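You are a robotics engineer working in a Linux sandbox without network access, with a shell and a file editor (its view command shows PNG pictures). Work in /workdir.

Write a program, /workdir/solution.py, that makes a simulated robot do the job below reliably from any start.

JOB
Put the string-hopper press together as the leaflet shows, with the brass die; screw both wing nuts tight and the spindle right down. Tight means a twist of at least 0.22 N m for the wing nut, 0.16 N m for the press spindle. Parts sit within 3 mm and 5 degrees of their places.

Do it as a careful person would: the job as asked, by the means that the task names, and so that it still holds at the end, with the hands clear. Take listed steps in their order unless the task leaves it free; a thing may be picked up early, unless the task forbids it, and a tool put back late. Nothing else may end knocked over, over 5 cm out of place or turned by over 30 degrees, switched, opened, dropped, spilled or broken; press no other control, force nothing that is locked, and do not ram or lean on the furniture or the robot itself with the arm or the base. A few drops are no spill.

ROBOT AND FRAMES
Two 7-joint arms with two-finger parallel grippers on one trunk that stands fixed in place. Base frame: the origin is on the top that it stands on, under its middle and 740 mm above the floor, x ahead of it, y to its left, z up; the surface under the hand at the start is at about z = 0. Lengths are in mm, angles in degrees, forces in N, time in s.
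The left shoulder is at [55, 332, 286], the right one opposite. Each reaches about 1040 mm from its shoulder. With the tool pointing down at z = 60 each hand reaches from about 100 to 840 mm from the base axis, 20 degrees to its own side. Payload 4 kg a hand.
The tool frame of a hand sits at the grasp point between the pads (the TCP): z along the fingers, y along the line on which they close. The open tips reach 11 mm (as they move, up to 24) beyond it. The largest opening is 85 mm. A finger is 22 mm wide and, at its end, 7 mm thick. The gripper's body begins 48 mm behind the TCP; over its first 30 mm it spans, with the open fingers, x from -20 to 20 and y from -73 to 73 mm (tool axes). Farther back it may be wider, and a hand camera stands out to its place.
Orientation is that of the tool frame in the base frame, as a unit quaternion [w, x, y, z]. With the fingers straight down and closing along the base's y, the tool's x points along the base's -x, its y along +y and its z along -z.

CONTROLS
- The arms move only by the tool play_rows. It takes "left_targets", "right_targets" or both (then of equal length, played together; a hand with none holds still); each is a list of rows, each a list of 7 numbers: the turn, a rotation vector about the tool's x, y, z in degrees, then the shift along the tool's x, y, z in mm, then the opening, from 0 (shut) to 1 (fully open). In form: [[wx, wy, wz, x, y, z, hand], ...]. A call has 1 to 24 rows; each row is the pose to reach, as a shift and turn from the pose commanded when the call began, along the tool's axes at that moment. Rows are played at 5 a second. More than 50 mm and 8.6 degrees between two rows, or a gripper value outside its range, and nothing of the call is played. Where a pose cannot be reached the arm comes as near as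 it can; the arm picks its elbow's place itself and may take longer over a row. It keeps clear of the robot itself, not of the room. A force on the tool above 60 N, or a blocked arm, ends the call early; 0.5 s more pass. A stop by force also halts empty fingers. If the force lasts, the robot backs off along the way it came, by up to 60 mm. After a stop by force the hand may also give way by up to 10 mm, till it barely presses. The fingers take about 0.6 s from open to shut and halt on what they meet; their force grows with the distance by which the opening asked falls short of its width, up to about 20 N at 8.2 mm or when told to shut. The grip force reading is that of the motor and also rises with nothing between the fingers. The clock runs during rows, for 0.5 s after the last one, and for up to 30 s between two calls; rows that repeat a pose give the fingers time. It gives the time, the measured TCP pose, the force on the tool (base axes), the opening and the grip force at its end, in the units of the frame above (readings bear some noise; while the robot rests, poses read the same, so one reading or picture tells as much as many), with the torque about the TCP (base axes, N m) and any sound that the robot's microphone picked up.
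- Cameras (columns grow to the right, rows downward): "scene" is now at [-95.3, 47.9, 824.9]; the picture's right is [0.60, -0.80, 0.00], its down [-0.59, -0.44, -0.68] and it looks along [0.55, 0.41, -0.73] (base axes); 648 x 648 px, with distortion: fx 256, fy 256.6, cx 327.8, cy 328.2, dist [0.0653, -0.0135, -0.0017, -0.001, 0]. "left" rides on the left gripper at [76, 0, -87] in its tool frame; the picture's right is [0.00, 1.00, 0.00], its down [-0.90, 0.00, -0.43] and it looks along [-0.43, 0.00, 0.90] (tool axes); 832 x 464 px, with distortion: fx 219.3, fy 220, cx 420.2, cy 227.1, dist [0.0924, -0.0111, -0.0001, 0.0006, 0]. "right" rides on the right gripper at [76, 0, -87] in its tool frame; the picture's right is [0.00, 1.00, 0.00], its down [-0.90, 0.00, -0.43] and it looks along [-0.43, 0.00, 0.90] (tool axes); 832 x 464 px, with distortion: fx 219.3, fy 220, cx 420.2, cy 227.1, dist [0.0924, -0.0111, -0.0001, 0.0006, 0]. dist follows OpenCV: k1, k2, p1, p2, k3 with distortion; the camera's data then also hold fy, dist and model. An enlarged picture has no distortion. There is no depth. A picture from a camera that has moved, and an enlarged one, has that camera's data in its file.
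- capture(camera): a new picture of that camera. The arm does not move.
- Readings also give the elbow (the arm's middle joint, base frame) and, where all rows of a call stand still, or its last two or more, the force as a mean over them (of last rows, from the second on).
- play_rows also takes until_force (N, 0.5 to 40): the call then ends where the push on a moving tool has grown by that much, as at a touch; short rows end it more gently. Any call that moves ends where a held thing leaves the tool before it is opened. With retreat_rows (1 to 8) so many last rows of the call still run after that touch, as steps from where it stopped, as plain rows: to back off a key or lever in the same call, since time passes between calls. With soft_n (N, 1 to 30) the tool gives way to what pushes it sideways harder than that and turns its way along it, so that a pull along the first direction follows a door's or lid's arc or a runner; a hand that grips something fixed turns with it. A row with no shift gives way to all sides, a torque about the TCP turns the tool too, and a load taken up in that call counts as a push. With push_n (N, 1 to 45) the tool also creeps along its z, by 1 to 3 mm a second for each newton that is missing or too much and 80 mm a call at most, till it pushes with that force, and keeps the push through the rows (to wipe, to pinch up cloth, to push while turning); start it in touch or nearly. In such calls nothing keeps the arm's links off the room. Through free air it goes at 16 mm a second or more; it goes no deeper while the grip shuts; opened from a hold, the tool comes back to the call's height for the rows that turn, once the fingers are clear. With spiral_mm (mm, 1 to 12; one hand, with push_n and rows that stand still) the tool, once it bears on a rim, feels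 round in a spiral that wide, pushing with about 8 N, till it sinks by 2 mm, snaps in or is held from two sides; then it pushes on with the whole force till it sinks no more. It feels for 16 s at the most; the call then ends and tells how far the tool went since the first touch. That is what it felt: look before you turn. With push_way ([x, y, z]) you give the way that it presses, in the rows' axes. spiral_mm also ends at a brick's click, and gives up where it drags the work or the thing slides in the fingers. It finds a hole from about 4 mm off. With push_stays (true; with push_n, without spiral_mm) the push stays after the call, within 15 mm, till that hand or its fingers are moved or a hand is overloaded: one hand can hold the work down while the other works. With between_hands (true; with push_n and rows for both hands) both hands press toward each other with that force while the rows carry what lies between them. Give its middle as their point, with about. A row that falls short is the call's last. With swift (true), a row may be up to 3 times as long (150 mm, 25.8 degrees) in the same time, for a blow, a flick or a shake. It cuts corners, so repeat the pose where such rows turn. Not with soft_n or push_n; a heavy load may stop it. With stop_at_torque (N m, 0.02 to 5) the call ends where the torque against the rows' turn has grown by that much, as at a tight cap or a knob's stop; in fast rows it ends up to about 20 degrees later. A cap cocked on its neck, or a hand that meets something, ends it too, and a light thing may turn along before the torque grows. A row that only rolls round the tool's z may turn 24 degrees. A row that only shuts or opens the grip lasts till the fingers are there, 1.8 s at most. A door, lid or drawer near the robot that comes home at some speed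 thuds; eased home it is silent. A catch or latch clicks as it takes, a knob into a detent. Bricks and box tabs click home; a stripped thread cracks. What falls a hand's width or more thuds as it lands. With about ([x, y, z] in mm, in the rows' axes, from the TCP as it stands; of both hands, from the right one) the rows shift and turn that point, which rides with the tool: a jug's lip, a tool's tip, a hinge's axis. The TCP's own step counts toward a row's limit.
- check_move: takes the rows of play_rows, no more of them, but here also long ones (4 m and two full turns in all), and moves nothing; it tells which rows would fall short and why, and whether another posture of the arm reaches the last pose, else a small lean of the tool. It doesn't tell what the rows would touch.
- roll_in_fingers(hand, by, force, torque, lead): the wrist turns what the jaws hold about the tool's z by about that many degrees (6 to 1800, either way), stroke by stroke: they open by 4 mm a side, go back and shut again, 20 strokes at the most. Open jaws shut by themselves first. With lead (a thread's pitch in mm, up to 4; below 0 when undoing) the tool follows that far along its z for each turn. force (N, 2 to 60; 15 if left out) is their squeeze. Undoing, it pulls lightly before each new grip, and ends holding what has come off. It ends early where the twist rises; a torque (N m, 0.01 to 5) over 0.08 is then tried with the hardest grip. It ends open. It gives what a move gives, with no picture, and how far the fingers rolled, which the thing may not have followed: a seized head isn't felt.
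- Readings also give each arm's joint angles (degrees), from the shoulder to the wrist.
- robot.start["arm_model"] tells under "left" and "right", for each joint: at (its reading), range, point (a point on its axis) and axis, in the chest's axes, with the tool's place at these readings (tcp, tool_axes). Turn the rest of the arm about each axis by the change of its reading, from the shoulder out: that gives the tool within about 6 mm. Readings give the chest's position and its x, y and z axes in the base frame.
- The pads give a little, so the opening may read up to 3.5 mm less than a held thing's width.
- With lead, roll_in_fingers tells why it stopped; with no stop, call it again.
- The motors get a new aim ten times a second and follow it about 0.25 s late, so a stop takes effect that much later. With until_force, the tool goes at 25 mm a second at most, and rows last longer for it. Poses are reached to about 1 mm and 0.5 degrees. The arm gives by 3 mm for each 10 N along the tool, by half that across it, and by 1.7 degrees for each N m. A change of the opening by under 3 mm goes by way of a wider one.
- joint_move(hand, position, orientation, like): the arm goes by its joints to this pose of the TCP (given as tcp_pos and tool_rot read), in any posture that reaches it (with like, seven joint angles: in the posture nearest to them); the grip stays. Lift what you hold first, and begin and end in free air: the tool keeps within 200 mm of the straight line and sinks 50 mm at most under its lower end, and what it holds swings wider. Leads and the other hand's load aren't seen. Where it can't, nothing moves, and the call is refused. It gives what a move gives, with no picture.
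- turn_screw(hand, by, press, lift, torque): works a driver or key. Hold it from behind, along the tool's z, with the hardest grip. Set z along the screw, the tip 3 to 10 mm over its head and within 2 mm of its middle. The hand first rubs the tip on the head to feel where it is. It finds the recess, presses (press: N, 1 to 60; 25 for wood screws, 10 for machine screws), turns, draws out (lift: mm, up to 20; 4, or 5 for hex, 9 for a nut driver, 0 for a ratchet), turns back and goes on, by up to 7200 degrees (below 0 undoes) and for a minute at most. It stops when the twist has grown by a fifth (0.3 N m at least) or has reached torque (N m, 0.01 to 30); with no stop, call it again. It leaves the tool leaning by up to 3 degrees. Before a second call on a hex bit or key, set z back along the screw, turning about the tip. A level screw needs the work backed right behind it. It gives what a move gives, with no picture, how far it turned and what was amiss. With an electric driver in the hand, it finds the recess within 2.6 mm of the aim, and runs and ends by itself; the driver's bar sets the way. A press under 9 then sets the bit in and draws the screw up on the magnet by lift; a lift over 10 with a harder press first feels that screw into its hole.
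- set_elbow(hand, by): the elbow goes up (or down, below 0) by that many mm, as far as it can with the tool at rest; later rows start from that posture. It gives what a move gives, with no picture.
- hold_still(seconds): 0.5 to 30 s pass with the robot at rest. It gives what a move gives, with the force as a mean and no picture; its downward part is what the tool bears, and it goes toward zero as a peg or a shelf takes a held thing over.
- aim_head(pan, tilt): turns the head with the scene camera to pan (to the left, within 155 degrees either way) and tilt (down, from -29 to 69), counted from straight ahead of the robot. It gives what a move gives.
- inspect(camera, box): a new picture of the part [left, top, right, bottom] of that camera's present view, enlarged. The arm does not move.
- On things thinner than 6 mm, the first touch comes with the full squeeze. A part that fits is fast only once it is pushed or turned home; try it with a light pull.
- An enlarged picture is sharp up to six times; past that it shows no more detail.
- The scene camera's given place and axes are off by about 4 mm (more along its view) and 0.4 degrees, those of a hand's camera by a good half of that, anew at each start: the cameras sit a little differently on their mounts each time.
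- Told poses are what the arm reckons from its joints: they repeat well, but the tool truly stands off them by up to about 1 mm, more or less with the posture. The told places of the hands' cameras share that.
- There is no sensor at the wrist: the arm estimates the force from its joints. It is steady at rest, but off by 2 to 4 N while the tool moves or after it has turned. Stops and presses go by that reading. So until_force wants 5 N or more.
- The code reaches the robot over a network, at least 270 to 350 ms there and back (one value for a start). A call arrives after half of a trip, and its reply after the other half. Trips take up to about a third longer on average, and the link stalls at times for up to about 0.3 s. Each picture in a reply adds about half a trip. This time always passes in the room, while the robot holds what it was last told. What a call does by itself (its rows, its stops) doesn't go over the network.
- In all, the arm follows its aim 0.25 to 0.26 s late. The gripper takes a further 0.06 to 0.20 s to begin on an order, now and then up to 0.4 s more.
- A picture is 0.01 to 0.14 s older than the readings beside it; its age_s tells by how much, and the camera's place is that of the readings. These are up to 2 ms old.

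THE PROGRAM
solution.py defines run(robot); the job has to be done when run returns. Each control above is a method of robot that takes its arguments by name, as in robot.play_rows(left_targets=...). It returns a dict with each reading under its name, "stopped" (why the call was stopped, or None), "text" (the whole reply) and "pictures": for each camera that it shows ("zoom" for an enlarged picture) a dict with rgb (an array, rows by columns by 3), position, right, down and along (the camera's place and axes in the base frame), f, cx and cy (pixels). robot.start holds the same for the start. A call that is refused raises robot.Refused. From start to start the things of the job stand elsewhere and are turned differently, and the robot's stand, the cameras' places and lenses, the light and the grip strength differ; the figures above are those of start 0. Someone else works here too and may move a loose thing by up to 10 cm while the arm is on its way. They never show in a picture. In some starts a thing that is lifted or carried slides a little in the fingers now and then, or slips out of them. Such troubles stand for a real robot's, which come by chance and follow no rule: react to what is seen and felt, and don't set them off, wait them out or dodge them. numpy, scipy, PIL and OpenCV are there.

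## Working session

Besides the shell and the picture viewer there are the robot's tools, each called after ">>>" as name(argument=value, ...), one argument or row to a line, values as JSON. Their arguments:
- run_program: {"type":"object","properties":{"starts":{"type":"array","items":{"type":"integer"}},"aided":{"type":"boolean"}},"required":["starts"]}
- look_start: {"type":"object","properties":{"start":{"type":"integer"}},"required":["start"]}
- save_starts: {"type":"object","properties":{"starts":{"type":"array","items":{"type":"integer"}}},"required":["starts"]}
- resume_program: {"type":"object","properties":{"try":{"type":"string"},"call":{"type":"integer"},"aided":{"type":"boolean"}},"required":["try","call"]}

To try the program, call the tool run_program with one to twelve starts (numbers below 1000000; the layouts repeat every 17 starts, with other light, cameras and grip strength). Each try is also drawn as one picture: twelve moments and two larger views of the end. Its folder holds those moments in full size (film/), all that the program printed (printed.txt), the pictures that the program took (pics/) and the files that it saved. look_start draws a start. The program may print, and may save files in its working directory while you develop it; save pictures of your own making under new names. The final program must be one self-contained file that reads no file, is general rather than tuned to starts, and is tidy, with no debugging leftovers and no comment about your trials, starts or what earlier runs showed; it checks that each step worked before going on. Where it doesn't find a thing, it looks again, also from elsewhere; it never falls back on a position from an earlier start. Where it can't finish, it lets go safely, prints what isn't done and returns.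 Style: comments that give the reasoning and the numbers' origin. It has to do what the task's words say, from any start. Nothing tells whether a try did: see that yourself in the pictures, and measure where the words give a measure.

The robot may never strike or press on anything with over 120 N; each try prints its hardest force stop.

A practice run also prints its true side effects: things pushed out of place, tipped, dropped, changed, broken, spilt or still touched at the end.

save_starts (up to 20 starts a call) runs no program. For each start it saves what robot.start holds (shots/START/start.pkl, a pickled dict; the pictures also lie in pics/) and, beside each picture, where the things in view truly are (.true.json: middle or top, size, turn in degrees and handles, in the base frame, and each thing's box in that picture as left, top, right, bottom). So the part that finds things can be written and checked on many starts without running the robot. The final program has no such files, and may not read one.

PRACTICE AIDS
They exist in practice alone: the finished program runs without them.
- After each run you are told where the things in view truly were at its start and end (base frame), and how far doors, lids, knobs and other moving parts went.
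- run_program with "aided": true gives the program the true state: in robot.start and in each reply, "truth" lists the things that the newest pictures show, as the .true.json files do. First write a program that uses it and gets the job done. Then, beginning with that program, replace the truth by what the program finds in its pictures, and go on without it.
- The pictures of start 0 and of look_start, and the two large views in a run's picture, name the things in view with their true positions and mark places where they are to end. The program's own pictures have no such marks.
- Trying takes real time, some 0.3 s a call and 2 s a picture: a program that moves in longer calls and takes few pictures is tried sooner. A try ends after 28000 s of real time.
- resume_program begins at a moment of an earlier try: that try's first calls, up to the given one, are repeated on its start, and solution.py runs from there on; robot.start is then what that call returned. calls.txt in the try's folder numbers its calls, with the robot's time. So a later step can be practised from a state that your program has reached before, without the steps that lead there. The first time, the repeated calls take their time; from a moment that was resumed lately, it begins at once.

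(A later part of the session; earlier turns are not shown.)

>>> run_program(
  starts=[313,314,315,316,317,318,319,320,321,323,324,325],
)

```text
start 313: the program ran to its end; ended at 1171 s after 587 calls; force stops 0; side effects: none; picture: runs/046_start313/film.png
truly, at the start (base frame, mm): press stand middle [357.0, 548.0, 97.0], turned -135.0 degrees; brass die middle [477.0, 729.0, 8.0], turned 121.0 degrees; press barrel middle [305.0, 661.0, 28.0], turned 42.0 degrees; wooden piston middle [587.0, 699.0, 36.0], turned -87.0 degrees; press bridge middle [435.0, 419.0, 11.0], turned -102.0 degrees; wing nut middle [205.0, 490.0, 12.0], turned 158.0 degrees; press spindle middle [344.0, 266.0, 13.0], turned 104.0 degrees; leaflet middle [218.0, -91.0, 133.0], turned -135.0 degrees; leaflet middle [610.0, 284.0, 133.0], turned -136.0 degrees; spindle holder middle [283.0, 361.0, 26.0], turned -135.0 degrees; star die middle [591.0, 583.0, 8.0], turned 45.0 degrees; brown mailer tuck flap middle [130.0, 39.0, 2.0], turned to -0.0 degrees (shut 90.0, open 0.0); brown mailer left lid wing middle [149.0, 172.0, 2.0], turned to 0.0 degrees (shut 90.0, open 0.0); lotus knob middle [629.0, 749.0, 27.0], turned 45.0 degrees
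truly, at the end (base frame, mm): press stand middle [357.0, 548.0, 97.0], turned -135.0 degrees; brass die middle [357.0, 548.0, 74.0], turned -179.0 degrees; press barrel middle [358.0, 548.0, 97.0], turned -4.0 degrees; wooden piston middle [358.0, 548.0, 105.0], turned -147.0 degrees; press bridge middle [357.0, 548.0, 180.0], turned -135.0 degrees; wing nut middle [306.0, 497.0, 197.0], turned -90.0 degrees; wing nut middle [408.0, 599.0, 197.0], turned 103.0 degrees; press spindle middle [357.0, 548.0, 188.0], turned 45.0 degrees; spindle holder middle [283.0, 361.0, 26.0], turned -135.0 degrees; star die middle [591.0, 583.0, 8.0], turned 45.0 degrees; leaflet middle [218.0, -91.0, 133.0], turned -135.0 degrees
truly, parts that move: brown mailer tuck flap turns from 90 (shut) to 0 (open) degrees: -0 at the start, -0 to -0 on the way, -0 at the end; brown mailer left lid wing turns from 90 (shut) to 0 (open) degrees: 0 at the start, 0 to 0 on the way, 0 at the end; brown mailer left inner wall turns from 90 (shut) to 0 (open) degrees: 0 at the start, 0 to 0 on the way, 0 at the end; brown mailer left wall top turns from 90 (shut) to 0 (open) degrees: 0 at the start, 0 to 0 on the way, 0 at the end; brown mailer left front ear turns from 90 (shut) to 0 (open) degrees: -0 at the start, -0 to -0 on the way, -0 at the end; brown mailer left outer wall turns from 90 (shut) to 0 (open) degrees: -0 at the start, -0 to -0 on the way, -0 at the end; brown mailer left back ear turns from 90 (shut) to 0 (open) degrees: 0 at the start, 0 to 0 on the way, 0 at the end; brown mailer front wall turns from 90 (shut) to 0 (open) degrees: 0 at the start, 0 to 0 on the way, 0 at the end
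wing nut: stopped in row 8 (left hand): the held thing left the tool; the commanded pose is now the measured one; trying again
wing nut: stopped in row 8 (left hand): the held thing left the tool; the commanded pose is now the measured one; trying again
The press is put together and tight.

start 314: the program ran to its end; ended at 1081 s after 520 calls; force stops 0; side effects: none; picture: runs/046_start314/film.png
truly, at the start (base frame, mm): press stand middle [367.0, 595.0, 97.0], turned -133.0 degrees; brass die middle [177.0, 575.0, 8.0], turned 141.0 degrees; press barrel middle [436.0, 762.0, 28.0], turned 14.0 degrees; wooden piston middle [523.0, 691.0, 36.0], turned 34.0 degrees; press bridge middle [430.0, 414.0, 11.0], turned -125.0 degrees; wing nut middle [204.0, 491.0, 12.0], turned 172.0 degrees; press spindle middle [317.0, 250.0, 13.0], turned -40.0 degrees; leaflet middle [218.0, -91.0, 133.0], turned -135.0 degrees; spindle holder middle [283.0, 361.0, 26.0], turned -135.0 degrees; leaflet middle [618.0, 368.0, 133.0], turned -138.0 degrees; star die middle [591.0, 583.0, 8.0], turned 45.0 degrees; brown mailer tuck flap middle [130.0, 39.0, 2.0], turned to -0.0 degrees (shut 90.0, open 0.0); brown mailer left lid wing middle [149.0, 172.0, 2.0], turned to 0.0 degrees (shut 90.0, open 0.0); brown mailer lid middle [72.0, 97.0, 2.0], turned to -0.0 degrees (shut 90.0, open 0.0)
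truly, at the end (base frame, mm): press stand middle [367.0, 595.0, 97.0], turned -133.0 degrees; brass die middle [368.0, 595.0, 74.0], turned 67.0 degrees; press barrel middle [368.0, 595.0, 97.0], turned -59.0 degrees; wooden piston middle [368.0, 595.0, 105.0], turned -25.0 degrees; press bridge middle [368.0, 596.0, 180.0], turned -133.0 degrees; wing nut middle [318.0, 543.0, 197.0], turned -92.0 degrees; wing nut middle [417.0, 647.0, 197.0], turned -76.0 degrees; press spindle middle [368.0, 596.0, 188.0], turned 61.0 degrees; spindle holder middle [283.0, 361.0, 26.0], turned -135.0 degrees; star die middle [591.0, 583.0, 8.0], turned 45.0 degrees; leaflet middle [618.0, 368.0, 133.0], turned -138.0 degrees; leaflet middle [218.0, -91.0, 133.0], turned -135.0 degrees
truly, parts that move: brown mailer tuck flap turns from 90 (shut) to 0 (open) degrees: -0 at the start, -0 to -0 on the way, -0 at the end; brown mailer left lid wing turns from 90 (shut) to 0 (open) degrees: 0 at the start, 0 to 0 on the way, 0 at the end; brown mailer lid turns from 90 (shut) to 0 (open) degrees: -0 at the start, -0 to -0 on the way, -0 at the end; brown mailer left inner wall turns from 90 (shut) to 0 (open) degrees: 0 at the start, 0 to 0 on the way, 0 at the end; brown mailer left wall top turns from 90 (shut) to 0 (open) degrees: 0 at the start, 0 to 0 on the way, 0 at the end; brown mailer left front ear turns from 90 (shut) to 0 (open) degrees: -0 at the start, -0 to -0 on the way, -0 at the end; brown mailer left back ear turns from 90 (shut) to 0 (open) degrees: 0 at the start, 0 to 0 on the way, 0 at the end; brown mailer left outer wall turns from 90 (shut) to 0 (open) degrees: -0 at the start, -0 to -0 on the way, -0 at the end
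The press is put together and tight.

start 315: the program ran to its end; ended at 1248 s after 606 calls; force stops 0; side effects: none; picture: runs/046_start315/film.png
truly, at the start (base frame, mm): press stand middle [197.0, -400.0, 97.0], turned 85.0 degrees; brass die middle [140.0, -570.0, 8.0], turned 52.0 degrees; press barrel middle [272.0, -569.0, 28.0], turned 174.0 degrees; wooden piston middle [65.0, -681.0, 36.0], turned 67.0 degrees; press bridge middle [319.0, -300.0, 11.0], turned -89.0 degrees; wing nut middle [356.0, -117.0, 12.0], turned 117.0 degrees; wing nut middle [249.0, -210.0, 12.0], turned 28.0 degrees; press spindle middle [72.0, -116.0, 13.0], turned 174.0 degrees; oil cup middle [318.0, -719.0, 14.0], turned 65.0 degrees; brown mailer left front ear middle [326.0, 13.0, 2.0], turned to -0.0 degrees (shut 90.0, open 0.0); oil cup middle [232.0, -714.0, 14.0], turned 120.0 degrees; brown mailer front wall middle [327.0, 130.0, 2.0], turned to 0.0 degrees (shut 90.0, open 0.0); oil cup middle [319.0, -809.0, 14.0], turned 100.0 degrees; lotus knob middle [135.0, -725.0, 27.0], turned -90.0 degrees; brown mailer left inner wall middle [240.0, -64.0, 2.0], turned to 0.0 degrees (shut 90.0, open 0.0); brown mailer left wall top middle [240.0, -30.0, 2.0], turned to 0.0 degrees (shut 90.0, open 0.0)
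truly, at the end (base frame, mm): press stand middle [197.0, -400.0, 97.0], turned 85.0 degrees; brass die middle [197.0, -400.0, 74.0], turned 76.0 degrees; press barrel middle [197.0, -400.0, 97.0], turned 124.0 degrees; wooden piston middle [196.0, -401.0, 105.0], turned 75.0 degrees; press bridge middle [196.0, -401.0, 180.0], turned 85.0 degrees; wing nut middle [190.0, -471.0, 197.0], turned 11.0 degrees; wing nut middle [204.0, -328.0, 197.0], turned 53.0 degrees; press spindle middle [196.0, -401.0, 188.0], turned 156.0 degrees; brown mailer right inner wall middle [240.0, 324.0, 2.0], turned to -0.0 degrees (shut 90.0, open 0.0); brown mailer right front ear middle [326.0, 247.0, 2.0], turned to -0.0 degrees (shut 90.0, open 0.0); brown mailer right wall top middle [240.0, 290.0, 2.0], turned to -0.0 degrees (shut 90.0, open 0.0); brown mailer right outer wall middle [240.0, 257.0, 2.0], turned to 0.0 degrees (shut 90.0, open 0.0); oil cup middle [232.0, -714.0, 14.0], turned 120.0 degrees; oil cup middle [318.0, -719.0, 14.0], turned 65.0 degrees
truly, parts that move: brown mailer left front ear turns from 90 (shut) to 0 (open) degrees: -0 at the start, -0 to -0 on the way, -0 at the end; brown mailer front wall turns from 90 (shut) to 0 (open) degrees: 0 at the start, 0 to 0 on the way, 0 at the end; brown mailer left inner wall turns from 90 (shut) to 0 (open) degrees: 0 at the start, 0 to 0 on the way, -0 at the end; brown mailer left wall top turns from 90 (shut) to 0 (open) degrees: 0 at the start, 0 to 0 on the way, 0 at the end; brown mailer left outer wall turns from 90 (shut) to 0 (open) degrees: -0 at the start, -0 to -0 on the way, -0 at the end; brown mailer back wall turns from 90 (shut) to 0 (open) degrees: -0 at the start, -0 to -0 on the way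, 0 at the end; brown mailer right inner wall turns from 90 (shut) to 0 (open) degrees: 0 at the start, 0 to 0 on the way, -0 at the end; brown mailer right front ear turns from 90 (shut) to 0 (open) degrees: -0 at the start, -0 to -0 on the way, -0 at the end
barrel: it is not where it was; trying again
wing nut: stopped in row 1 (right hand): the held thing left the tool; the commanded pose is now the measured one; trying again
spindle: the arm fell short of its pose; trying again
The press is put together and tight.

start 316: the program ran to its end; ended at 1217 s after 581 calls; force stops 0; side effects: none; picture: runs/046_start316/film.png
truly, at the start (base frame, mm): press stand middle [300.0, 600.0, 97.0], turned -94.0 degrees; brass die middle [372.0, 779.0, 8.0], turned 35.0 degrees; press barrel middle [438.0, 704.0, 28.0], turned 12.0 degrees; wooden piston middle [542.0, 652.0, 36.0], turned 9.0 degrees; press bridge middle [416.0, 343.0, 11.0], turned 46.0 degrees; wing nut middle [123.0, 548.0, 12.0], turned -90.0 degrees; wing nut middle [166.0, 388.0, 12.0], turned 136.0 degrees; press spindle middle [451.0, 487.0, 13.0], turned 46.0 degrees; leaflet middle [219.0, -101.0, 133.0], turned -134.0 degrees; brown mailer tuck flap middle [130.0, 39.0, 2.0], turned to -0.0 degrees (shut 90.0, open 0.0); brown mailer left lid wing middle [149.0, 172.0, 2.0], turned to 0.0 degrees (shut 90.0, open 0.0); oil cup middle [496.0, 874.0, 14.0], turned -160.0 degrees; brown mailer lid middle [72.0, 97.0, 2.0], turned to -0.0 degrees (shut 90.0, open 0.0); oil cup middle [554.0, 810.0, 14.0], turned -105.0 degrees; spindle holder middle [283.0, 361.0, 26.0], turned -135.0 degrees
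truly, at the end (base frame, mm): press stand middle [300.0, 600.0, 97.0], turned -93.0 degrees; brass die middle [301.0, 600.0, 74.0], turned 17.0 degrees; press barrel middle [301.0, 600.0, 97.0], turned 24.0 degrees; wooden piston middle [302.0, 599.0, 105.0], turned -39.0 degrees; press bridge middle [301.0, 600.0, 180.0], turned 87.0 degrees; wing nut middle [296.0, 528.0, 197.0], turned 100.0 degrees; wing nut middle [305.0, 671.0, 197.0], turned 116.0 degrees; press spindle middle [301.0, 600.0, 188.0], turned 79.0 degrees; spindle holder middle [283.0, 361.0, 26.0], turned -135.0 degrees; leaflet middle [219.0, -101.0, 133.0], turned -134.0 degrees
truly, parts that move: brown mailer tuck flap turns from 90 (shut) to 0 (open) degrees: -0 at the start, -0 to -0 on the way, -0 at the end; brown mailer left lid wing turns from 90 (shut) to 0 (open) degrees: 0 at the start, 0 to 0 on the way, 0 at the end; brown mailer lid turns from 90 (shut) to 0 (open) degrees: -0 at the start, -0 to -0 on the way, -0 at the end; brown mailer left inner wall turns from 90 (shut) to 0 (open) degrees: 0 at the start, 0 to 0 on the way, 0 at the end; brown mailer left front ear turns from 90 (shut) to 0 (open) degrees: -0 at the start, -0 to -0 on the way, -0 at the end; brown mailer left outer wall turns from 90 (shut) to 0 (open) degrees: -0 at the start, -0 to -0 on the way, -0 at the end; brown mailer left back ear turns from 90 (shut) to 0 (open) degrees: 0 at the start, 0 to 0 on the way, 0 at the end; brown mailer back wall turns from 90 (shut) to 0 (open) degrees: -0 at the start, -0 to -0 on the way, -0 at the end
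spindle: stopped in row 7 (left hand): the held thing left the tool; the commanded pose is now the measured one; trying again
The press is put together and tight.

start 317: the program ran to its end; ended at 1250 s after 600 calls; force stops 0; side effects: none; picture: runs/046_start317/film.png
truly, at the start (base frame, mm): press stand middle [398.0, 497.0, 97.0], turned 59.0 degrees; brass die middle [335.0, 708.0, 8.0], turned 60.0 degrees; press barrel middle [430.0, 744.0, 28.0], turned 134.0 degrees; wooden piston middle [255.0, 638.0, 36.0], turned -110.0 degrees; press bridge middle [463.0, 370.0, 11.0], turned 41.0 degrees; wing nut middle [225.0, 556.0, 12.0], turned -143.0 degrees; wing nut middle [185.0, 433.0, 12.0], turned 24.0 degrees; press spindle middle [247.0, 411.0, 35.0], turned 52.0 degrees; leaflet middle [218.0, -91.0, 133.0], turned -135.0 degrees; oil cup middle [496.0, 874.0, 14.0], turned -160.0 degrees; oil cup middle [554.0, 810.0, 14.0], turned -105.0 degrees; brown mailer tuck flap middle [130.0, 39.0, 2.0], turned to -0.0 degrees (shut 90.0, open 0.0); brown mailer left lid wing middle [149.0, 172.0, 2.0], turned to 0.0 degrees (shut 90.0, open 0.0); leaflet middle [608.0, 310.0, 133.0], turned -134.0 degrees
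truly, at the end (base frame, mm): press stand middle [398.0, 497.0, 97.0], turned 59.0 degrees; brass die middle [398.0, 497.0, 74.0], turned 29.0 degrees; press barrel middle [398.0, 496.0, 97.0], turned 89.0 degrees; wooden piston middle [398.0, 496.0, 105.0], turned 159.0 degrees; press bridge middle [398.0, 496.0, 180.0], turned -121.0 degrees; wing nut middle [361.0, 435.0, 197.0], turned -113.0 degrees; wing nut middle [435.0, 558.0, 197.0], turned 95.0 degrees; press spindle middle [398.0, 496.0, 188.0], turned 89.0 degrees; spindle holder middle [284.0, 360.0, 26.0], turned -135.0 degrees; leaflet middle [608.0, 310.0, 133.0], turned -134.0 degrees; star die middle [591.0, 583.0, 8.0], turned 45.0 degrees; leaflet middle [218.0, -91.0, 133.0], turned -135.0 degrees
truly, parts that move: brown mailer tuck flap turns from 90 (shut) to 0 (open) degrees: -0 at the start, -0 to -0 on the way, -0 at the end; brown mailer left lid wing turns from 90 (shut) to 0 (open) degrees: 0 at the start, 0 to 0 on the way, 0 at the end; brown mailer left inner wall turns from 90 (shut) to 0 (open) degrees: 0 at the start, 0 to 0 on the way, 0 at the end; brown mailer left wall top turns from 90 (shut) to 0 (open) degrees: 0 at the start, 0 to 0 on the way, 0 at the end; brown mailer left front ear turns from 90 (shut) to 0 (open) degrees: -0 at the start, -0 to -0 on the way, -0 at the end; brown mailer left outer wall turns from 90 (shut) to 0 (open) degrees: -0 at the start, -0 to -0 on the way, -0 at the end; brown mailer left back ear turns from 90 (shut) to 0 (open) degrees: 0 at the start, 0 to 0 on the way, 0 at the end; brown mailer front wall turns from 90 (shut) to 0 (open) degrees: 0 at the start, 0 to 0 on the way, 0 at the end
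wing nut: stopped in row 1 (left hand): the held thing left the tool; the commanded pose is now the measured one; trying again
spindle: it is not where it was; trying again
spindle: it is not where it was; trying again
The press is put together and tight.

start 318: the program ran to its end; ended at 1092 s after 504 calls; force stops 0; side effects: none; picture: runs/046_start318/film.png
truly, at the start (base frame, mm): press stand middle [402.0, 511.0, 97.0], turned -47.0 degrees; brass die middle [213.0, 527.0, 8.0], turned 129.0 degrees; press barrel middle [471.0, 631.0, 28.0], turned 167.0 degrees; wooden piston middle [560.0, 693.0, 36.0], turned -98.0 degrees; press bridge middle [450.0, 326.0, 11.0], turned -130.0 degrees; wing nut middle [298.0, 412.0, 12.0], turned 136.0 degrees; wing nut middle [192.0, 453.0, 12.0], turned -72.0 degrees; press spindle middle [346.0, 208.0, 13.0], turned 61.0 degrees; leaflet middle [252.0, -123.0, 133.0], turned -136.0 degrees; brown mailer tuck flap middle [166.0, 4.0, 2.0], turned to -0.0 degrees (shut 90.0, open 0.0); brown mailer left lid wing middle [184.0, 137.0, 2.0], turned to 0.0 degrees (shut 90.0, open 0.0); spindle holder middle [318.0, 325.0, 26.0], turned -135.0 degrees; brown mailer lid middle [108.0, 62.0, 2.0], turned to -0.0 degrees (shut 90.0, open 0.0); leaflet middle [672.0, 283.0, 133.0], turned -133.0 degrees; star die middle [626.0, 548.0, 8.0], turned 45.0 degrees; brown mailer left back ear middle [129.0, 206.0, 2.0], turned to 0.0 degrees (shut 90.0, open 0.0)
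truly, at the end (base frame, mm): press stand middle [403.0, 511.0, 97.0], turned -47.0 degrees; brass die middle [403.0, 511.0, 74.0], turned 68.0 degrees; press barrel middle [404.0, 512.0, 97.0], turned 90.0 degrees; wooden piston middle [404.0, 512.0, 105.0], turned -175.0 degrees; press bridge middle [404.0, 512.0, 180.0], turned 133.0 degrees; wing nut middle [353.0, 564.0, 197.0], turned 102.0 degrees; wing nut middle [452.0, 459.0, 197.0], turned -107.0 degrees; press spindle middle [404.0, 512.0, 188.0], turned -168.0 degrees; spindle holder middle [318.0, 325.0, 26.0], turned -135.0 degrees; leaflet middle [252.0, -123.0, 133.0], turned -136.0 degrees; star die middle [626.0, 548.0, 8.0], turned 45.0 degrees; leaflet middle [672.0, 283.0, 133.0], turned -133.0 degrees
truly, parts that move: brown mailer tuck flap turns from 90 (shut) to 0 (open) degrees: -0 at the start, -0 to -0 on the way, -0 at the end; brown mailer left lid wing turns from 90 (shut) to 0 (open) degrees: 0 at the start, 0 to 0 on the way, 0 at the end; brown mailer lid turns from 90 (shut) to 0 (open) degrees: -0 at the start, -0 to -0 on the way, -0 at the end; brown mailer left back ear turns from 90 (shut) to 0 (open) degrees: 0 at the start, 0 to 0 on the way, 0 at the end; brown mailer left inner wall turns from 90 (shut) to 0 (open) degrees: 0 at the start, 0 to 0 on the way, 0 at the end; brown mailer left wall top turns from 90 (shut) to 0 (open) degrees: 0 at the start, 0 to 0 on the way, 0 at the end; brown mailer left front ear turns from 90 (shut) to 0 (open) degrees: -0 at the start, -0 to -0 on the way, -0 at the end; brown mailer left outer wall turns from 90 (shut) to 0 (open) degrees: -0 at the start, -0 to -0 on the way, -0 at the end
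The press is put together and tight.

start 319: the program ran to its end; ended at 1105 s after 520 calls; force stops 0; side effects: none; picture: runs/046_start319/film.png
truly, at the start (base frame, mm): press stand middle [372.0, 546.0, 97.0], turned -143.0 degrees; brass die middle [157.0, 502.0, 8.0], turned -7.0 degrees; press barrel middle [381.0, 787.0, 28.0], turned 99.0 degrees; wooden piston middle [657.0, 645.0, 36.0], turned 139.0 degrees; press bridge middle [494.0, 468.0, 11.0], turned -141.0 degrees; wing nut middle [182.0, 366.0, 12.0], turned 64.0 degrees; wing nut middle [222.0, 433.0, 12.0], turned 169.0 degrees; press spindle middle [398.0, 322.0, 13.0], turned -42.0 degrees; leaflet middle [218.0, -91.0, 133.0], turned -135.0 degrees; oil cup middle [496.0, 874.0, 14.0], turned -160.0 degrees; brown mailer tuck flap middle [130.0, 39.0, 2.0], turned to -0.0 degrees (shut 90.0, open 0.0); brown mailer left lid wing middle [149.0, 172.0, 2.0], turned to 0.0 degrees (shut 90.0, open 0.0); oil cup middle [554.0, 810.0, 14.0], turned -105.0 degrees; leaflet middle [622.0, 308.0, 133.0], turned -133.0 degrees; spindle holder middle [283.0, 361.0, 26.0], turned -135.0 degrees; brown mailer lid middle [72.0, 97.0, 2.0], turned to -0.0 degrees (shut 90.0, open 0.0)
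truly, at the end (base frame, mm): press stand middle [371.0, 546.0, 97.0], turned -143.0 degrees; brass die middle [371.0, 546.0, 74.0], turned -59.0 degrees; press barrel middle [371.0, 547.0, 97.0], turned 61.0 degrees; wooden piston middle [372.0, 548.0, 105.0], turned 102.0 degrees; press bridge middle [372.0, 547.0, 180.0], turned -143.0 degrees; wing nut middle [314.0, 502.0, 197.0], turned -94.0 degrees; wing nut middle [429.0, 590.0, 197.0], turned -87.0 degrees; press spindle middle [372.0, 547.0, 188.0], turned 49.0 degrees; spindle holder middle [283.0, 361.0, 26.0], turned -135.0 degrees; star die middle [591.0, 583.0, 8.0], turned 45.0 degrees; leaflet middle [218.0, -91.0, 133.0], turned -135.0 degrees; leaflet middle [622.0, 308.0, 133.0], turned -133.0 degrees
truly, parts that move: brown mailer tuck flap turns from 90 (shut) to 0 (open) degrees: -0 at the start, -0 to -0 on the way, -0 at the end; brown mailer left lid wing turns from 90 (shut) to 0 (open) degrees: 0 at the start, 0 to 0 on the way, 0 at the end; brown mailer lid turns from 90 (shut) to 0 (open) degrees: -0 at the start, -0 to -0 on the way, -0 at the end; brown mailer left inner wall turns from 90 (shut) to 0 (open) degrees: 0 at the start, 0 to 0 on the way, 0 at the end; brown mailer left wall top turns from 90 (shut) to 0 (open) degrees: 0 at the start, 0 to 0 on the way, 0 at the end; brown mailer left front ear turns from 90 (shut) to 0 (open) degrees: -0 at the start, -0 to -0 on the way, -0 at the end; brown mailer left outer wall turns from 90 (shut) to 0 (open) degrees: -0 at the start, -0 to -0 on the way, -0 at the end; brown mailer left back ear turns from 90 (shut) to 0 (open) degrees: 0 at the start, 0 to 0 on the way, 0 at the end
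The press is put together and tight.

start 320: the program ran to its end; ended at 1046 s after 722 calls; force stops 0; side effects: none; picture: runs/046_start320/film.png
truly, at the start (base frame, mm): press stand middle [343.0, 616.0, 97.0], turned 50.0 degrees; brass die middle [444.0, 795.0, 8.0], turned -108.0 degrees; press barrel middle [234.0, 705.0, 28.0], turned -45.0 degrees; wooden piston middle [304.0, 759.0, 36.0], turned -138.0 degrees; press bridge middle [436.0, 474.0, 11.0], turned 53.0 degrees; wing nut middle [179.0, 532.0, 12.0], turned -177.0 degrees; wing nut middle [236.0, 427.0, 12.0], turned 171.0 degrees; press spindle middle [398.0, 296.0, 13.0], turned -111.0 degrees; leaflet middle [218.0, -91.0, 133.0], turned -135.0 degrees; brown mailer tuck flap middle [130.0, 39.0, 2.0], turned to -0.0 degrees (shut 90.0, open 0.0); brown mailer left lid wing middle [149.0, 172.0, 2.0], turned to 0.0 degrees (shut 90.0, open 0.0); brown mailer lid middle [72.0, 97.0, 2.0], turned to -0.0 degrees (shut 90.0, open 0.0); spindle holder middle [283.0, 361.0, 26.0], turned -135.0 degrees; leaflet middle [619.0, 349.0, 133.0], turned -124.0 degrees; brown mailer left inner wall middle [88.0, 356.0, 2.0], turned to 0.0 degrees (shut 90.0, open 0.0)
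truly, at the end (base frame, mm): press stand middle [343.0, 617.0, 97.0], turned 50.0 degrees; brass die middle [343.0, 617.0, 74.0], turned -176.0 degrees; press barrel middle [343.0, 617.0, 97.0], turned -115.0 degrees; wooden piston middle [344.0, 617.0, 105.0], turned -164.0 degrees; press bridge middle [343.0, 617.0, 180.0], turned 50.0 degrees; wing nut middle [389.0, 672.0, 197.0], turned 114.0 degrees; wing nut middle [36.0, 372.0, 12.0], turned 74.0 degrees; press spindle middle [398.0, 296.0, 13.0], turned -111.0 degrees; spindle holder middle [283.0, 361.0, 26.0], turned -135.0 degrees; brown mailer left lid wing middle [149.0, 172.0, 2.0], turned to 0.0 degrees (shut 90.0, open 0.0); leaflet middle [218.0, -91.0, 133.0], turned -135.0 degrees; brown mailer left back ear middle [94.0, 242.0, 2.0], turned to -0.0 degrees (shut 90.0, open 0.0); brown mailer tuck flap middle [130.0, 39.0, 2.0], turned to 0.0 degrees (shut 90.0, open 0.0); brown mailer lid middle [72.0, 97.0, 2.0], turned to 0.0 degrees (shut 90.0, open 0.0); brown mailer left inner wall middle [88.0, 356.0, 2.0], turned to 0.0 degrees (shut 90.0, open 0.0); brown mailer left wall top middle [64.0, 333.0, 2.0], turned to -0.0 degrees (shut 90.0, open 0.0)
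truly, parts that move: brown mailer tuck flap turns from 90 (shut) to 0 (open) degrees: -0 at the start, -0 to -0 on the way, 0 at the end; brown mailer left lid wing turns from 90 (shut) to 0 (open) degrees: 0 at the start, 0 to 0 on the way, 0 at the end; brown mailer lid turns from 90 (shut) to 0 (open) degrees: -0 at the start, -0 to -0 on the way, 0 at the end; brown mailer left inner wall turns from 90 (shut) to 0 (open) degrees: 0 at the start, 0 to 0 on the way, 0 at the end; brown mailer left wall top turns from 90 (shut) to 0 (open) degrees: 0 at the start, 0 to 0 on the way, -0 at the end; brown mailer left front ear turns from 90 (shut) to 0 (open) degrees: -0 at the start, -0 to -0 on the way, -0 at the end; brown mailer left back ear turns from 90 (shut) to 0 (open) degrees: 0 at the start, 0 to 0 on the way, -0 at the end; brown mailer left outer wall turns from 90 (shut) to 0 (open) degrees: -0 at the start, -0 to -0 on the way, -0 at the end
wing nut: stopped in row 2 (left hand): the held thing left the tool; the commanded pose is now the measured one; trying again
Stopped: the wing nut is nowhere to be seen
Not done: wing nut, spindle

start 321: the program ran to its end; ended at 1306 s after 607 calls; force stops 0; side effects: none; picture: runs/046_start321/film.png
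truly, at the start (base frame, mm): press stand middle [368.0, 592.0, 97.0], turned -142.0 degrees; brass die middle [446.0, 740.0, 8.0], turned -55.0 degrees; press barrel middle [193.0, 629.0, 28.0], turned -126.0 degrees; wooden piston middle [408.0, 834.0, 36.0], turned 1.0 degrees; press bridge middle [461.0, 473.0, 11.0], turned 16.0 degrees; wing nut middle [137.0, 420.0, 12.0], turned 98.0 degrees; wing nut middle [227.0, 476.0, 12.0], turned -150.0 degrees; press spindle middle [346.0, 298.0, 13.0], turned 136.0 degrees; leaflet middle [218.0, -91.0, 133.0], turned -135.0 degrees; oil cup middle [496.0, 874.0, 14.0], turned -160.0 degrees; brown mailer tuck flap middle [130.0, 39.0, 2.0], turned to -0.0 degrees (shut 90.0, open 0.0); oil cup middle [554.0, 810.0, 14.0], turned -105.0 degrees; brown mailer left lid wing middle [149.0, 172.0, 2.0], turned to 0.0 degrees (shut 90.0, open 0.0)
truly, at the end (base frame, mm): press stand middle [369.0, 592.0, 97.0], turned -142.0 degrees; brass die middle [369.0, 593.0, 74.0], turned -77.0 degrees; press barrel middle [369.0, 593.0, 97.0], turned -87.0 degrees; wooden piston middle [369.0, 592.0, 105.0], turned -81.0 degrees; press bridge middle [369.0, 593.0, 180.0], turned 38.0 degrees; wing nut middle [312.0, 548.0, 197.0], turned 88.0 degrees; wing nut middle [425.0, 637.0, 197.0], turned 80.0 degrees; press spindle middle [369.0, 593.0, 188.0], turned -173.0 degrees; spindle holder middle [286.0, 358.0, 26.0], turned -138.0 degrees; star die middle [591.0, 583.0, 8.0], turned 45.0 degrees; leaflet middle [218.0, -91.0, 133.0], turned -135.0 degrees
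truly, parts that move: brown mailer tuck flap turns from 90 (shut) to 0 (open) degrees: -0 at the start, -0 to -0 on the way, -0 at the end; brown mailer left lid wing turns from 90 (shut) to 0 (open) degrees: 0 at the start, 0 to 0 on the way, 0 at the end; brown mailer left inner wall turns from 90 (shut) to 0 (open) degrees: 0 at the start, 0 to 0 on the way, 0 at the end; brown mailer left wall top turns from 90 (shut) to 0 (open) degrees: 0 at the start, 0 to 0 on the way, 0 at the end; brown mailer left front ear turns from 90 (shut) to 0 (open) degrees: -0 at the start, -0 to -0 on the way, -0 at the end; brown mailer left back ear turns from 90 (shut) to 0 (open) degrees: 0 at the start, 0 to 0 on the way, 0 at the end; brown mailer left outer wall turns from 90 (shut) to 0 (open) degrees: -0 at the start, -0 to -0 on the way, -0 at the end; brown mailer back wall turns from 90 (shut) to 0 (open) degrees: -0 at the start, -0 to -0 on the way, -0 at the end
wing nut: stopped in row 1 (left hand): the held thing left the tool; the commanded pose is now the measured one; trying again
wing nut: the hands find no way to move it; trying again
wing nut: it is not where it was; trying again
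wing nut: stopped in row 1 (left hand): the held thing left the tool; the commanded pose is now the measured one; trying again
The press is put together and tight.

start 323: the program ran to its end; ended at 1104 s after 522 calls; force stops 0; side effects: none; picture: runs/046_start323/film.png
truly, at the start (base frame, mm): press stand middle [366.0, 555.0, 97.0], turned 59.0 degrees; brass die middle [234.0, 669.0, 8.0], turned -90.0 degrees; press barrel middle [324.0, 732.0, 28.0], turned -16.0 degrees; wooden piston middle [420.0, 772.0, 36.0], turned -31.0 degrees; press bridge middle [458.0, 406.0, 11.0], turned -146.0 degrees; wing nut middle [105.0, 493.0, 12.0], turned 120.0 degrees; wing nut middle [197.0, 391.0, 12.0], turned 101.0 degrees; press spindle middle [293.0, 274.0, 13.0], turned 10.0 degrees; leaflet middle [222.0, -92.0, 133.0], turned -131.0 degrees; leaflet middle [557.0, 259.0, 133.0], turned -132.0 degrees; spindle holder middle [347.0, 303.0, 26.0], turned -120.0 degrees; brown mailer tuck flap middle [130.0, 39.0, 2.0], turned to -0.0 degrees (shut 90.0, open 0.0); brown mailer left lid wing middle [149.0, 172.0, 2.0], turned to 0.0 degrees (shut 90.0, open 0.0); oil cup middle [496.0, 874.0, 14.0], turned -160.0 degrees; brown mailer lid middle [72.0, 97.0, 2.0], turned to -0.0 degrees (shut 90.0, open 0.0); oil cup middle [554.0, 810.0, 14.0], turned -105.0 degrees
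truly, at the end (base frame, mm): press stand middle [366.0, 555.0, 97.0], turned 59.0 degrees; brass die middle [367.0, 555.0, 74.0], turned -90.0 degrees; press barrel middle [367.0, 555.0, 97.0], turned -92.0 degrees; wooden piston middle [366.0, 555.0, 105.0], turned -31.0 degrees; press bridge middle [367.0, 555.0, 180.0], turned -121.0 degrees; wing nut middle [330.0, 493.0, 197.0], turned 88.0 degrees; wing nut middle [403.0, 617.0, 197.0], turned 103.0 degrees; press spindle middle [367.0, 555.0, 188.0], turned 74.0 degrees; spindle holder middle [354.0, 304.0, 26.0], turned -117.0 degrees; star die middle [591.0, 583.0, 8.0], turned 45.0 degrees; leaflet middle [222.0, -92.0, 133.0], turned -131.0 degrees; leaflet middle [557.0, 259.0, 133.0], turned -132.0 degrees
truly, parts that move: brown mailer tuck flap turns from 90 (shut) to 0 (open) degrees: -0 at the start, -0 to -0 on the way, -0 at the end; brown mailer left lid wing turns from 90 (shut) to 0 (open) degrees: 0 at the start, 0 to 0 on the way, 0 at the end; brown mailer lid turns from 90 (shut) to 0 (open) degrees: -0 at the start, -0 to -0 on the way, -0 at the end; brown mailer left inner wall turns from 90 (shut) to 0 (open) degrees: 0 at the start, 0 to 0 on the way, 0 at the end; brown mailer left front ear turns from 90 (shut) to 0 (open) degrees: -0 at the start, -0 to -0 on the way, -0 at the end; brown mailer left outer wall turns from 90 (shut) to 0 (open) degrees: -0 at the start, -0 to -0 on the way, -0 at the end; brown mailer left back ear turns from 90 (shut) to 0 (open) degrees: 0 at the start, 0 to 0 on the way, 0 at the end; brown mailer left wall top turns from 90 (shut) to 0 (open) degrees: 0 at the start, 0 to 0 on the way, 0 at the end
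The press is put together and tight.

start 324: the simulator could not run this start; take another

start 325: the program ran to its end; ended at 1128 s after 524 calls; force stops 0; side effects: none; picture: runs/046_start325/film.png
truly, at the start (base frame, mm): press stand middle [407.0, 489.0, 97.0], turned -83.0 degrees; brass die middle [438.0, 776.0, 8.0], turned 157.0 degrees; press barrel middle [509.0, 703.0, 28.0], turned 13.0 degrees; wooden piston middle [538.0, 612.0, 36.0], turned -102.0 degrees; press bridge middle [498.0, 356.0, 11.0], turned 47.0 degrees; wing nut middle [192.0, 515.0, 12.0], turned 9.0 degrees; wing nut middle [241.0, 436.0, 12.0], turned 157.0 degrees; press spindle middle [295.0, 198.0, 13.0], turned 69.0 degrees; leaflet middle [252.0, -122.0, 133.0], turned -136.0 degrees; brown mailer tuck flap middle [166.0, 4.0, 2.0], turned to -0.0 degrees (shut 90.0, open 0.0); brown mailer left lid wing middle [184.0, 137.0, 2.0], turned to 0.0 degrees (shut 90.0, open 0.0); leaflet middle [615.0, 216.0, 133.0], turned -136.0 degrees; spindle holder middle [318.0, 325.0, 26.0], turned -135.0 degrees; brown mailer lid middle [108.0, 62.0, 2.0], turned to -0.0 degrees (shut 90.0, open 0.0); star die middle [626.0, 548.0, 8.0], turned 45.0 degrees; brown mailer left back ear middle [129.0, 206.0, 2.0], turned to 0.0 degrees (shut 90.0, open 0.0)
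truly, at the end (base frame, mm): press stand middle [406.0, 489.0, 97.0], turned -83.0 degrees; brass die middle [406.0, 489.0, 74.0], turned 134.0 degrees; press barrel middle [406.0, 489.0, 97.0], turned -25.0 degrees; wooden piston middle [407.0, 489.0, 105.0], turned -65.0 degrees; press bridge middle [407.0, 488.0, 180.0], turned 96.0 degrees; wing nut middle [415.0, 417.0, 197.0], turned -112.0 degrees; wing nut middle [398.0, 560.0, 197.0], turned 97.0 degrees; press spindle middle [407.0, 488.0, 188.0], turned 51.0 degrees; spindle holder middle [318.0, 325.0, 26.0], turned -135.0 degrees; leaflet middle [252.0, -122.0, 133.0], turned -136.0 degrees; star die middle [626.0, 548.0, 8.0], turned 45.0 degrees; leaflet middle [615.0, 216.0, 133.0], turned -136.0 degrees
truly, parts that move: brown mailer tuck flap turns from 90 (shut) to 0 (open) degrees: -0 at the start, -0 to -0 on the way, -0 at the end; brown mailer left lid wing turns from 90 (shut) to 0 (open) degrees: 0 at the start, 0 to 0 on the way, 0 at the end; brown mailer lid turns from 90 (shut) to 0 (open) degrees: -0 at the start, -0 to -0 on the way, -0 at the end; brown mailer left back ear turns from 90 (shut) to 0 (open) degrees: 0 at the start, 0 to 0 on the way, 0 at the end; brown mailer left inner wall turns from 90 (shut) to 0 (open) degrees: 0 at the start, 0 to 0 on the way, 0 at the end; brown mailer left wall top turns from 90 (shut) to 0 (open) degrees: 0 at the start, 0 to 0 on the way, 0 at the end; brown mailer left front ear turns from 90 (shut) to 0 (open) degrees: -0 at the start, -0 to -0 on the way, -0 at the end; brown mailer left outer wall turns from 90 (shut) to 0 (open) degrees: -0 at the start, -0 to -0 on the way, -0 at the end
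The press is put together and tight.
```

View /workdir/runs/046_start320/film.png

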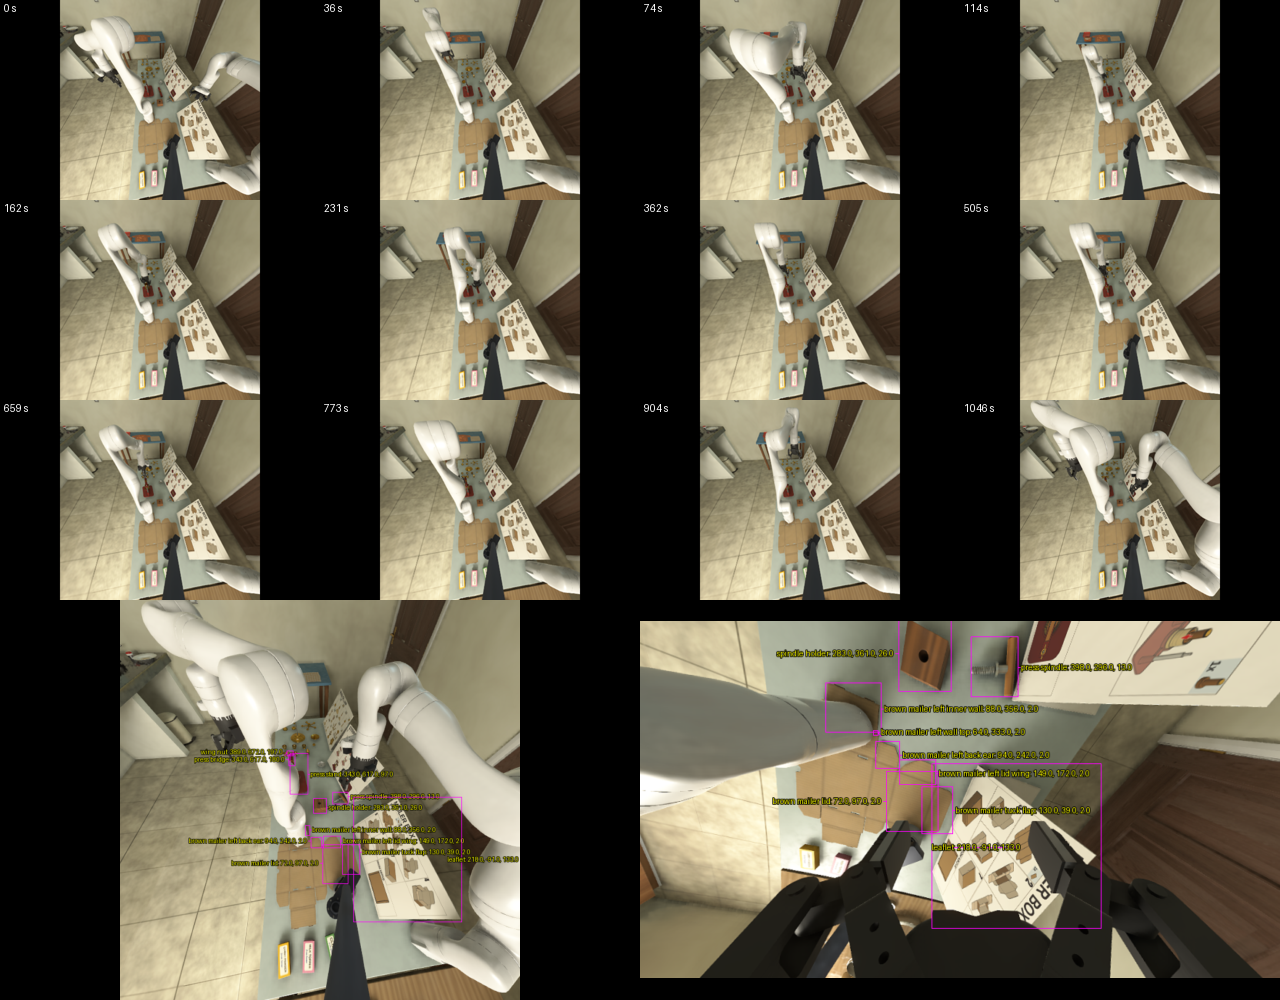

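```bash
cd /workdir && ls runs/046_start320 && grep -n "left the tool" -B25 -A6 runs/046_start320/calls.txt | cut -c1-220; ls runs/046_start320/pics | wc -l
```

```text
calls.txt
film
film.png
pics
printed.txt
solution.py
404
```

```bash
cd /workdir && head -3 runs/046_start320/calls.txt; grep -n -i "stop" runs/046_start320/calls.txt | cut -c1-160 | tail -12; sed -n 300,345p runs/046_start320/calls.txt | cut -c1-150; ls runs/046_start320/pics | sed -n 100,140p | tr '\n' ' '; ls runs/046_start320/film
```

```text
1 4.9 s play_rows
2 8.3 s play_rows
3 9.6 s hold_still
300 505.1 s play_rows
301 507.3 s play_rows
302 508.7 s play_rows
303 513.5 s play_rows
304 515.3 s play_rows
305 518.6 s play_rows
306 520.0 s play_rows
307 521.9 s play_rows
308 523.4 s play_rows
309 527.6 s play_rows
310 529.0 s play_rows
311 531.0 s play_rows
312 532.4 s play_rows
313 535.3 s play_rows
314 536.7 s play_rows
315 541.5 s play_rows
316 542.9 s play_rows
317 547.2 s play_rows
318 548.7 s play_rows
319 550.7 s play_rows
320 552.3 s play_rows
321 556.5 s play_rows
322 557.7 s play_rows
323 559.7 s play_rows
324 561.3 s play_rows
325 563.5 s play_rows
326 565.0 s play_rows
327 569.8 s play_rows
328 571.4 s play_rows
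329 579.5 s play_rows
330 580.9 s play_rows
331 585.7 s play_rows
332 587.1 s play_rows
333 591.7 s play_rows
334 593.2 s play_rows
335 595.2 s play_rows
336 596.6 s play_rows
337 601.8 s play_rows
338 603.2 s play_rows
339 608.0 s play_rows
340 609.4 s play_rows
341 613.2 s play_rows
342 614.5 s play_rows
343 616.6 s play_rows
344 618.4 s play_rows
345 622.6 s play_rows
196_zoom.png 197_zoom.json 197_zoom.png 205_zoom.json 205_zoom.png 215_zoom.json 215_zoom.png 218_zoom.json 218_zoom.png 236_zoom.json 236_zoom.png 244_zoom.json 244_zoom.png 247_zoom.json 247_zoom.png 257_zoom.json 257_zoom.png 258_zoom.json 258_zoom.png 267_zoom.json 267_zoom.png 273_zoom.json 273_zoom.png 275_zoom.json 275_zoom.png 429_zoom.json 429_zoom.png 432_zoom.json 432_zoom.png 446_zoom.json 446_zoom.png 447_left.json 447_left.png 448_zoom.json 448_zoom.png 449_zoom.json 449_zoom.png 450_zoom.json 450_zoom.png 451_zoom.json 451_zoom.png 00_0s.png
01_36s.png
02_74s.png
03_114s.png
04_162s.png
05_231s.png
06_362s.png
07_505s.png
08_659s.png
09_773s.png
10_904s.png
11_1046s.png
```

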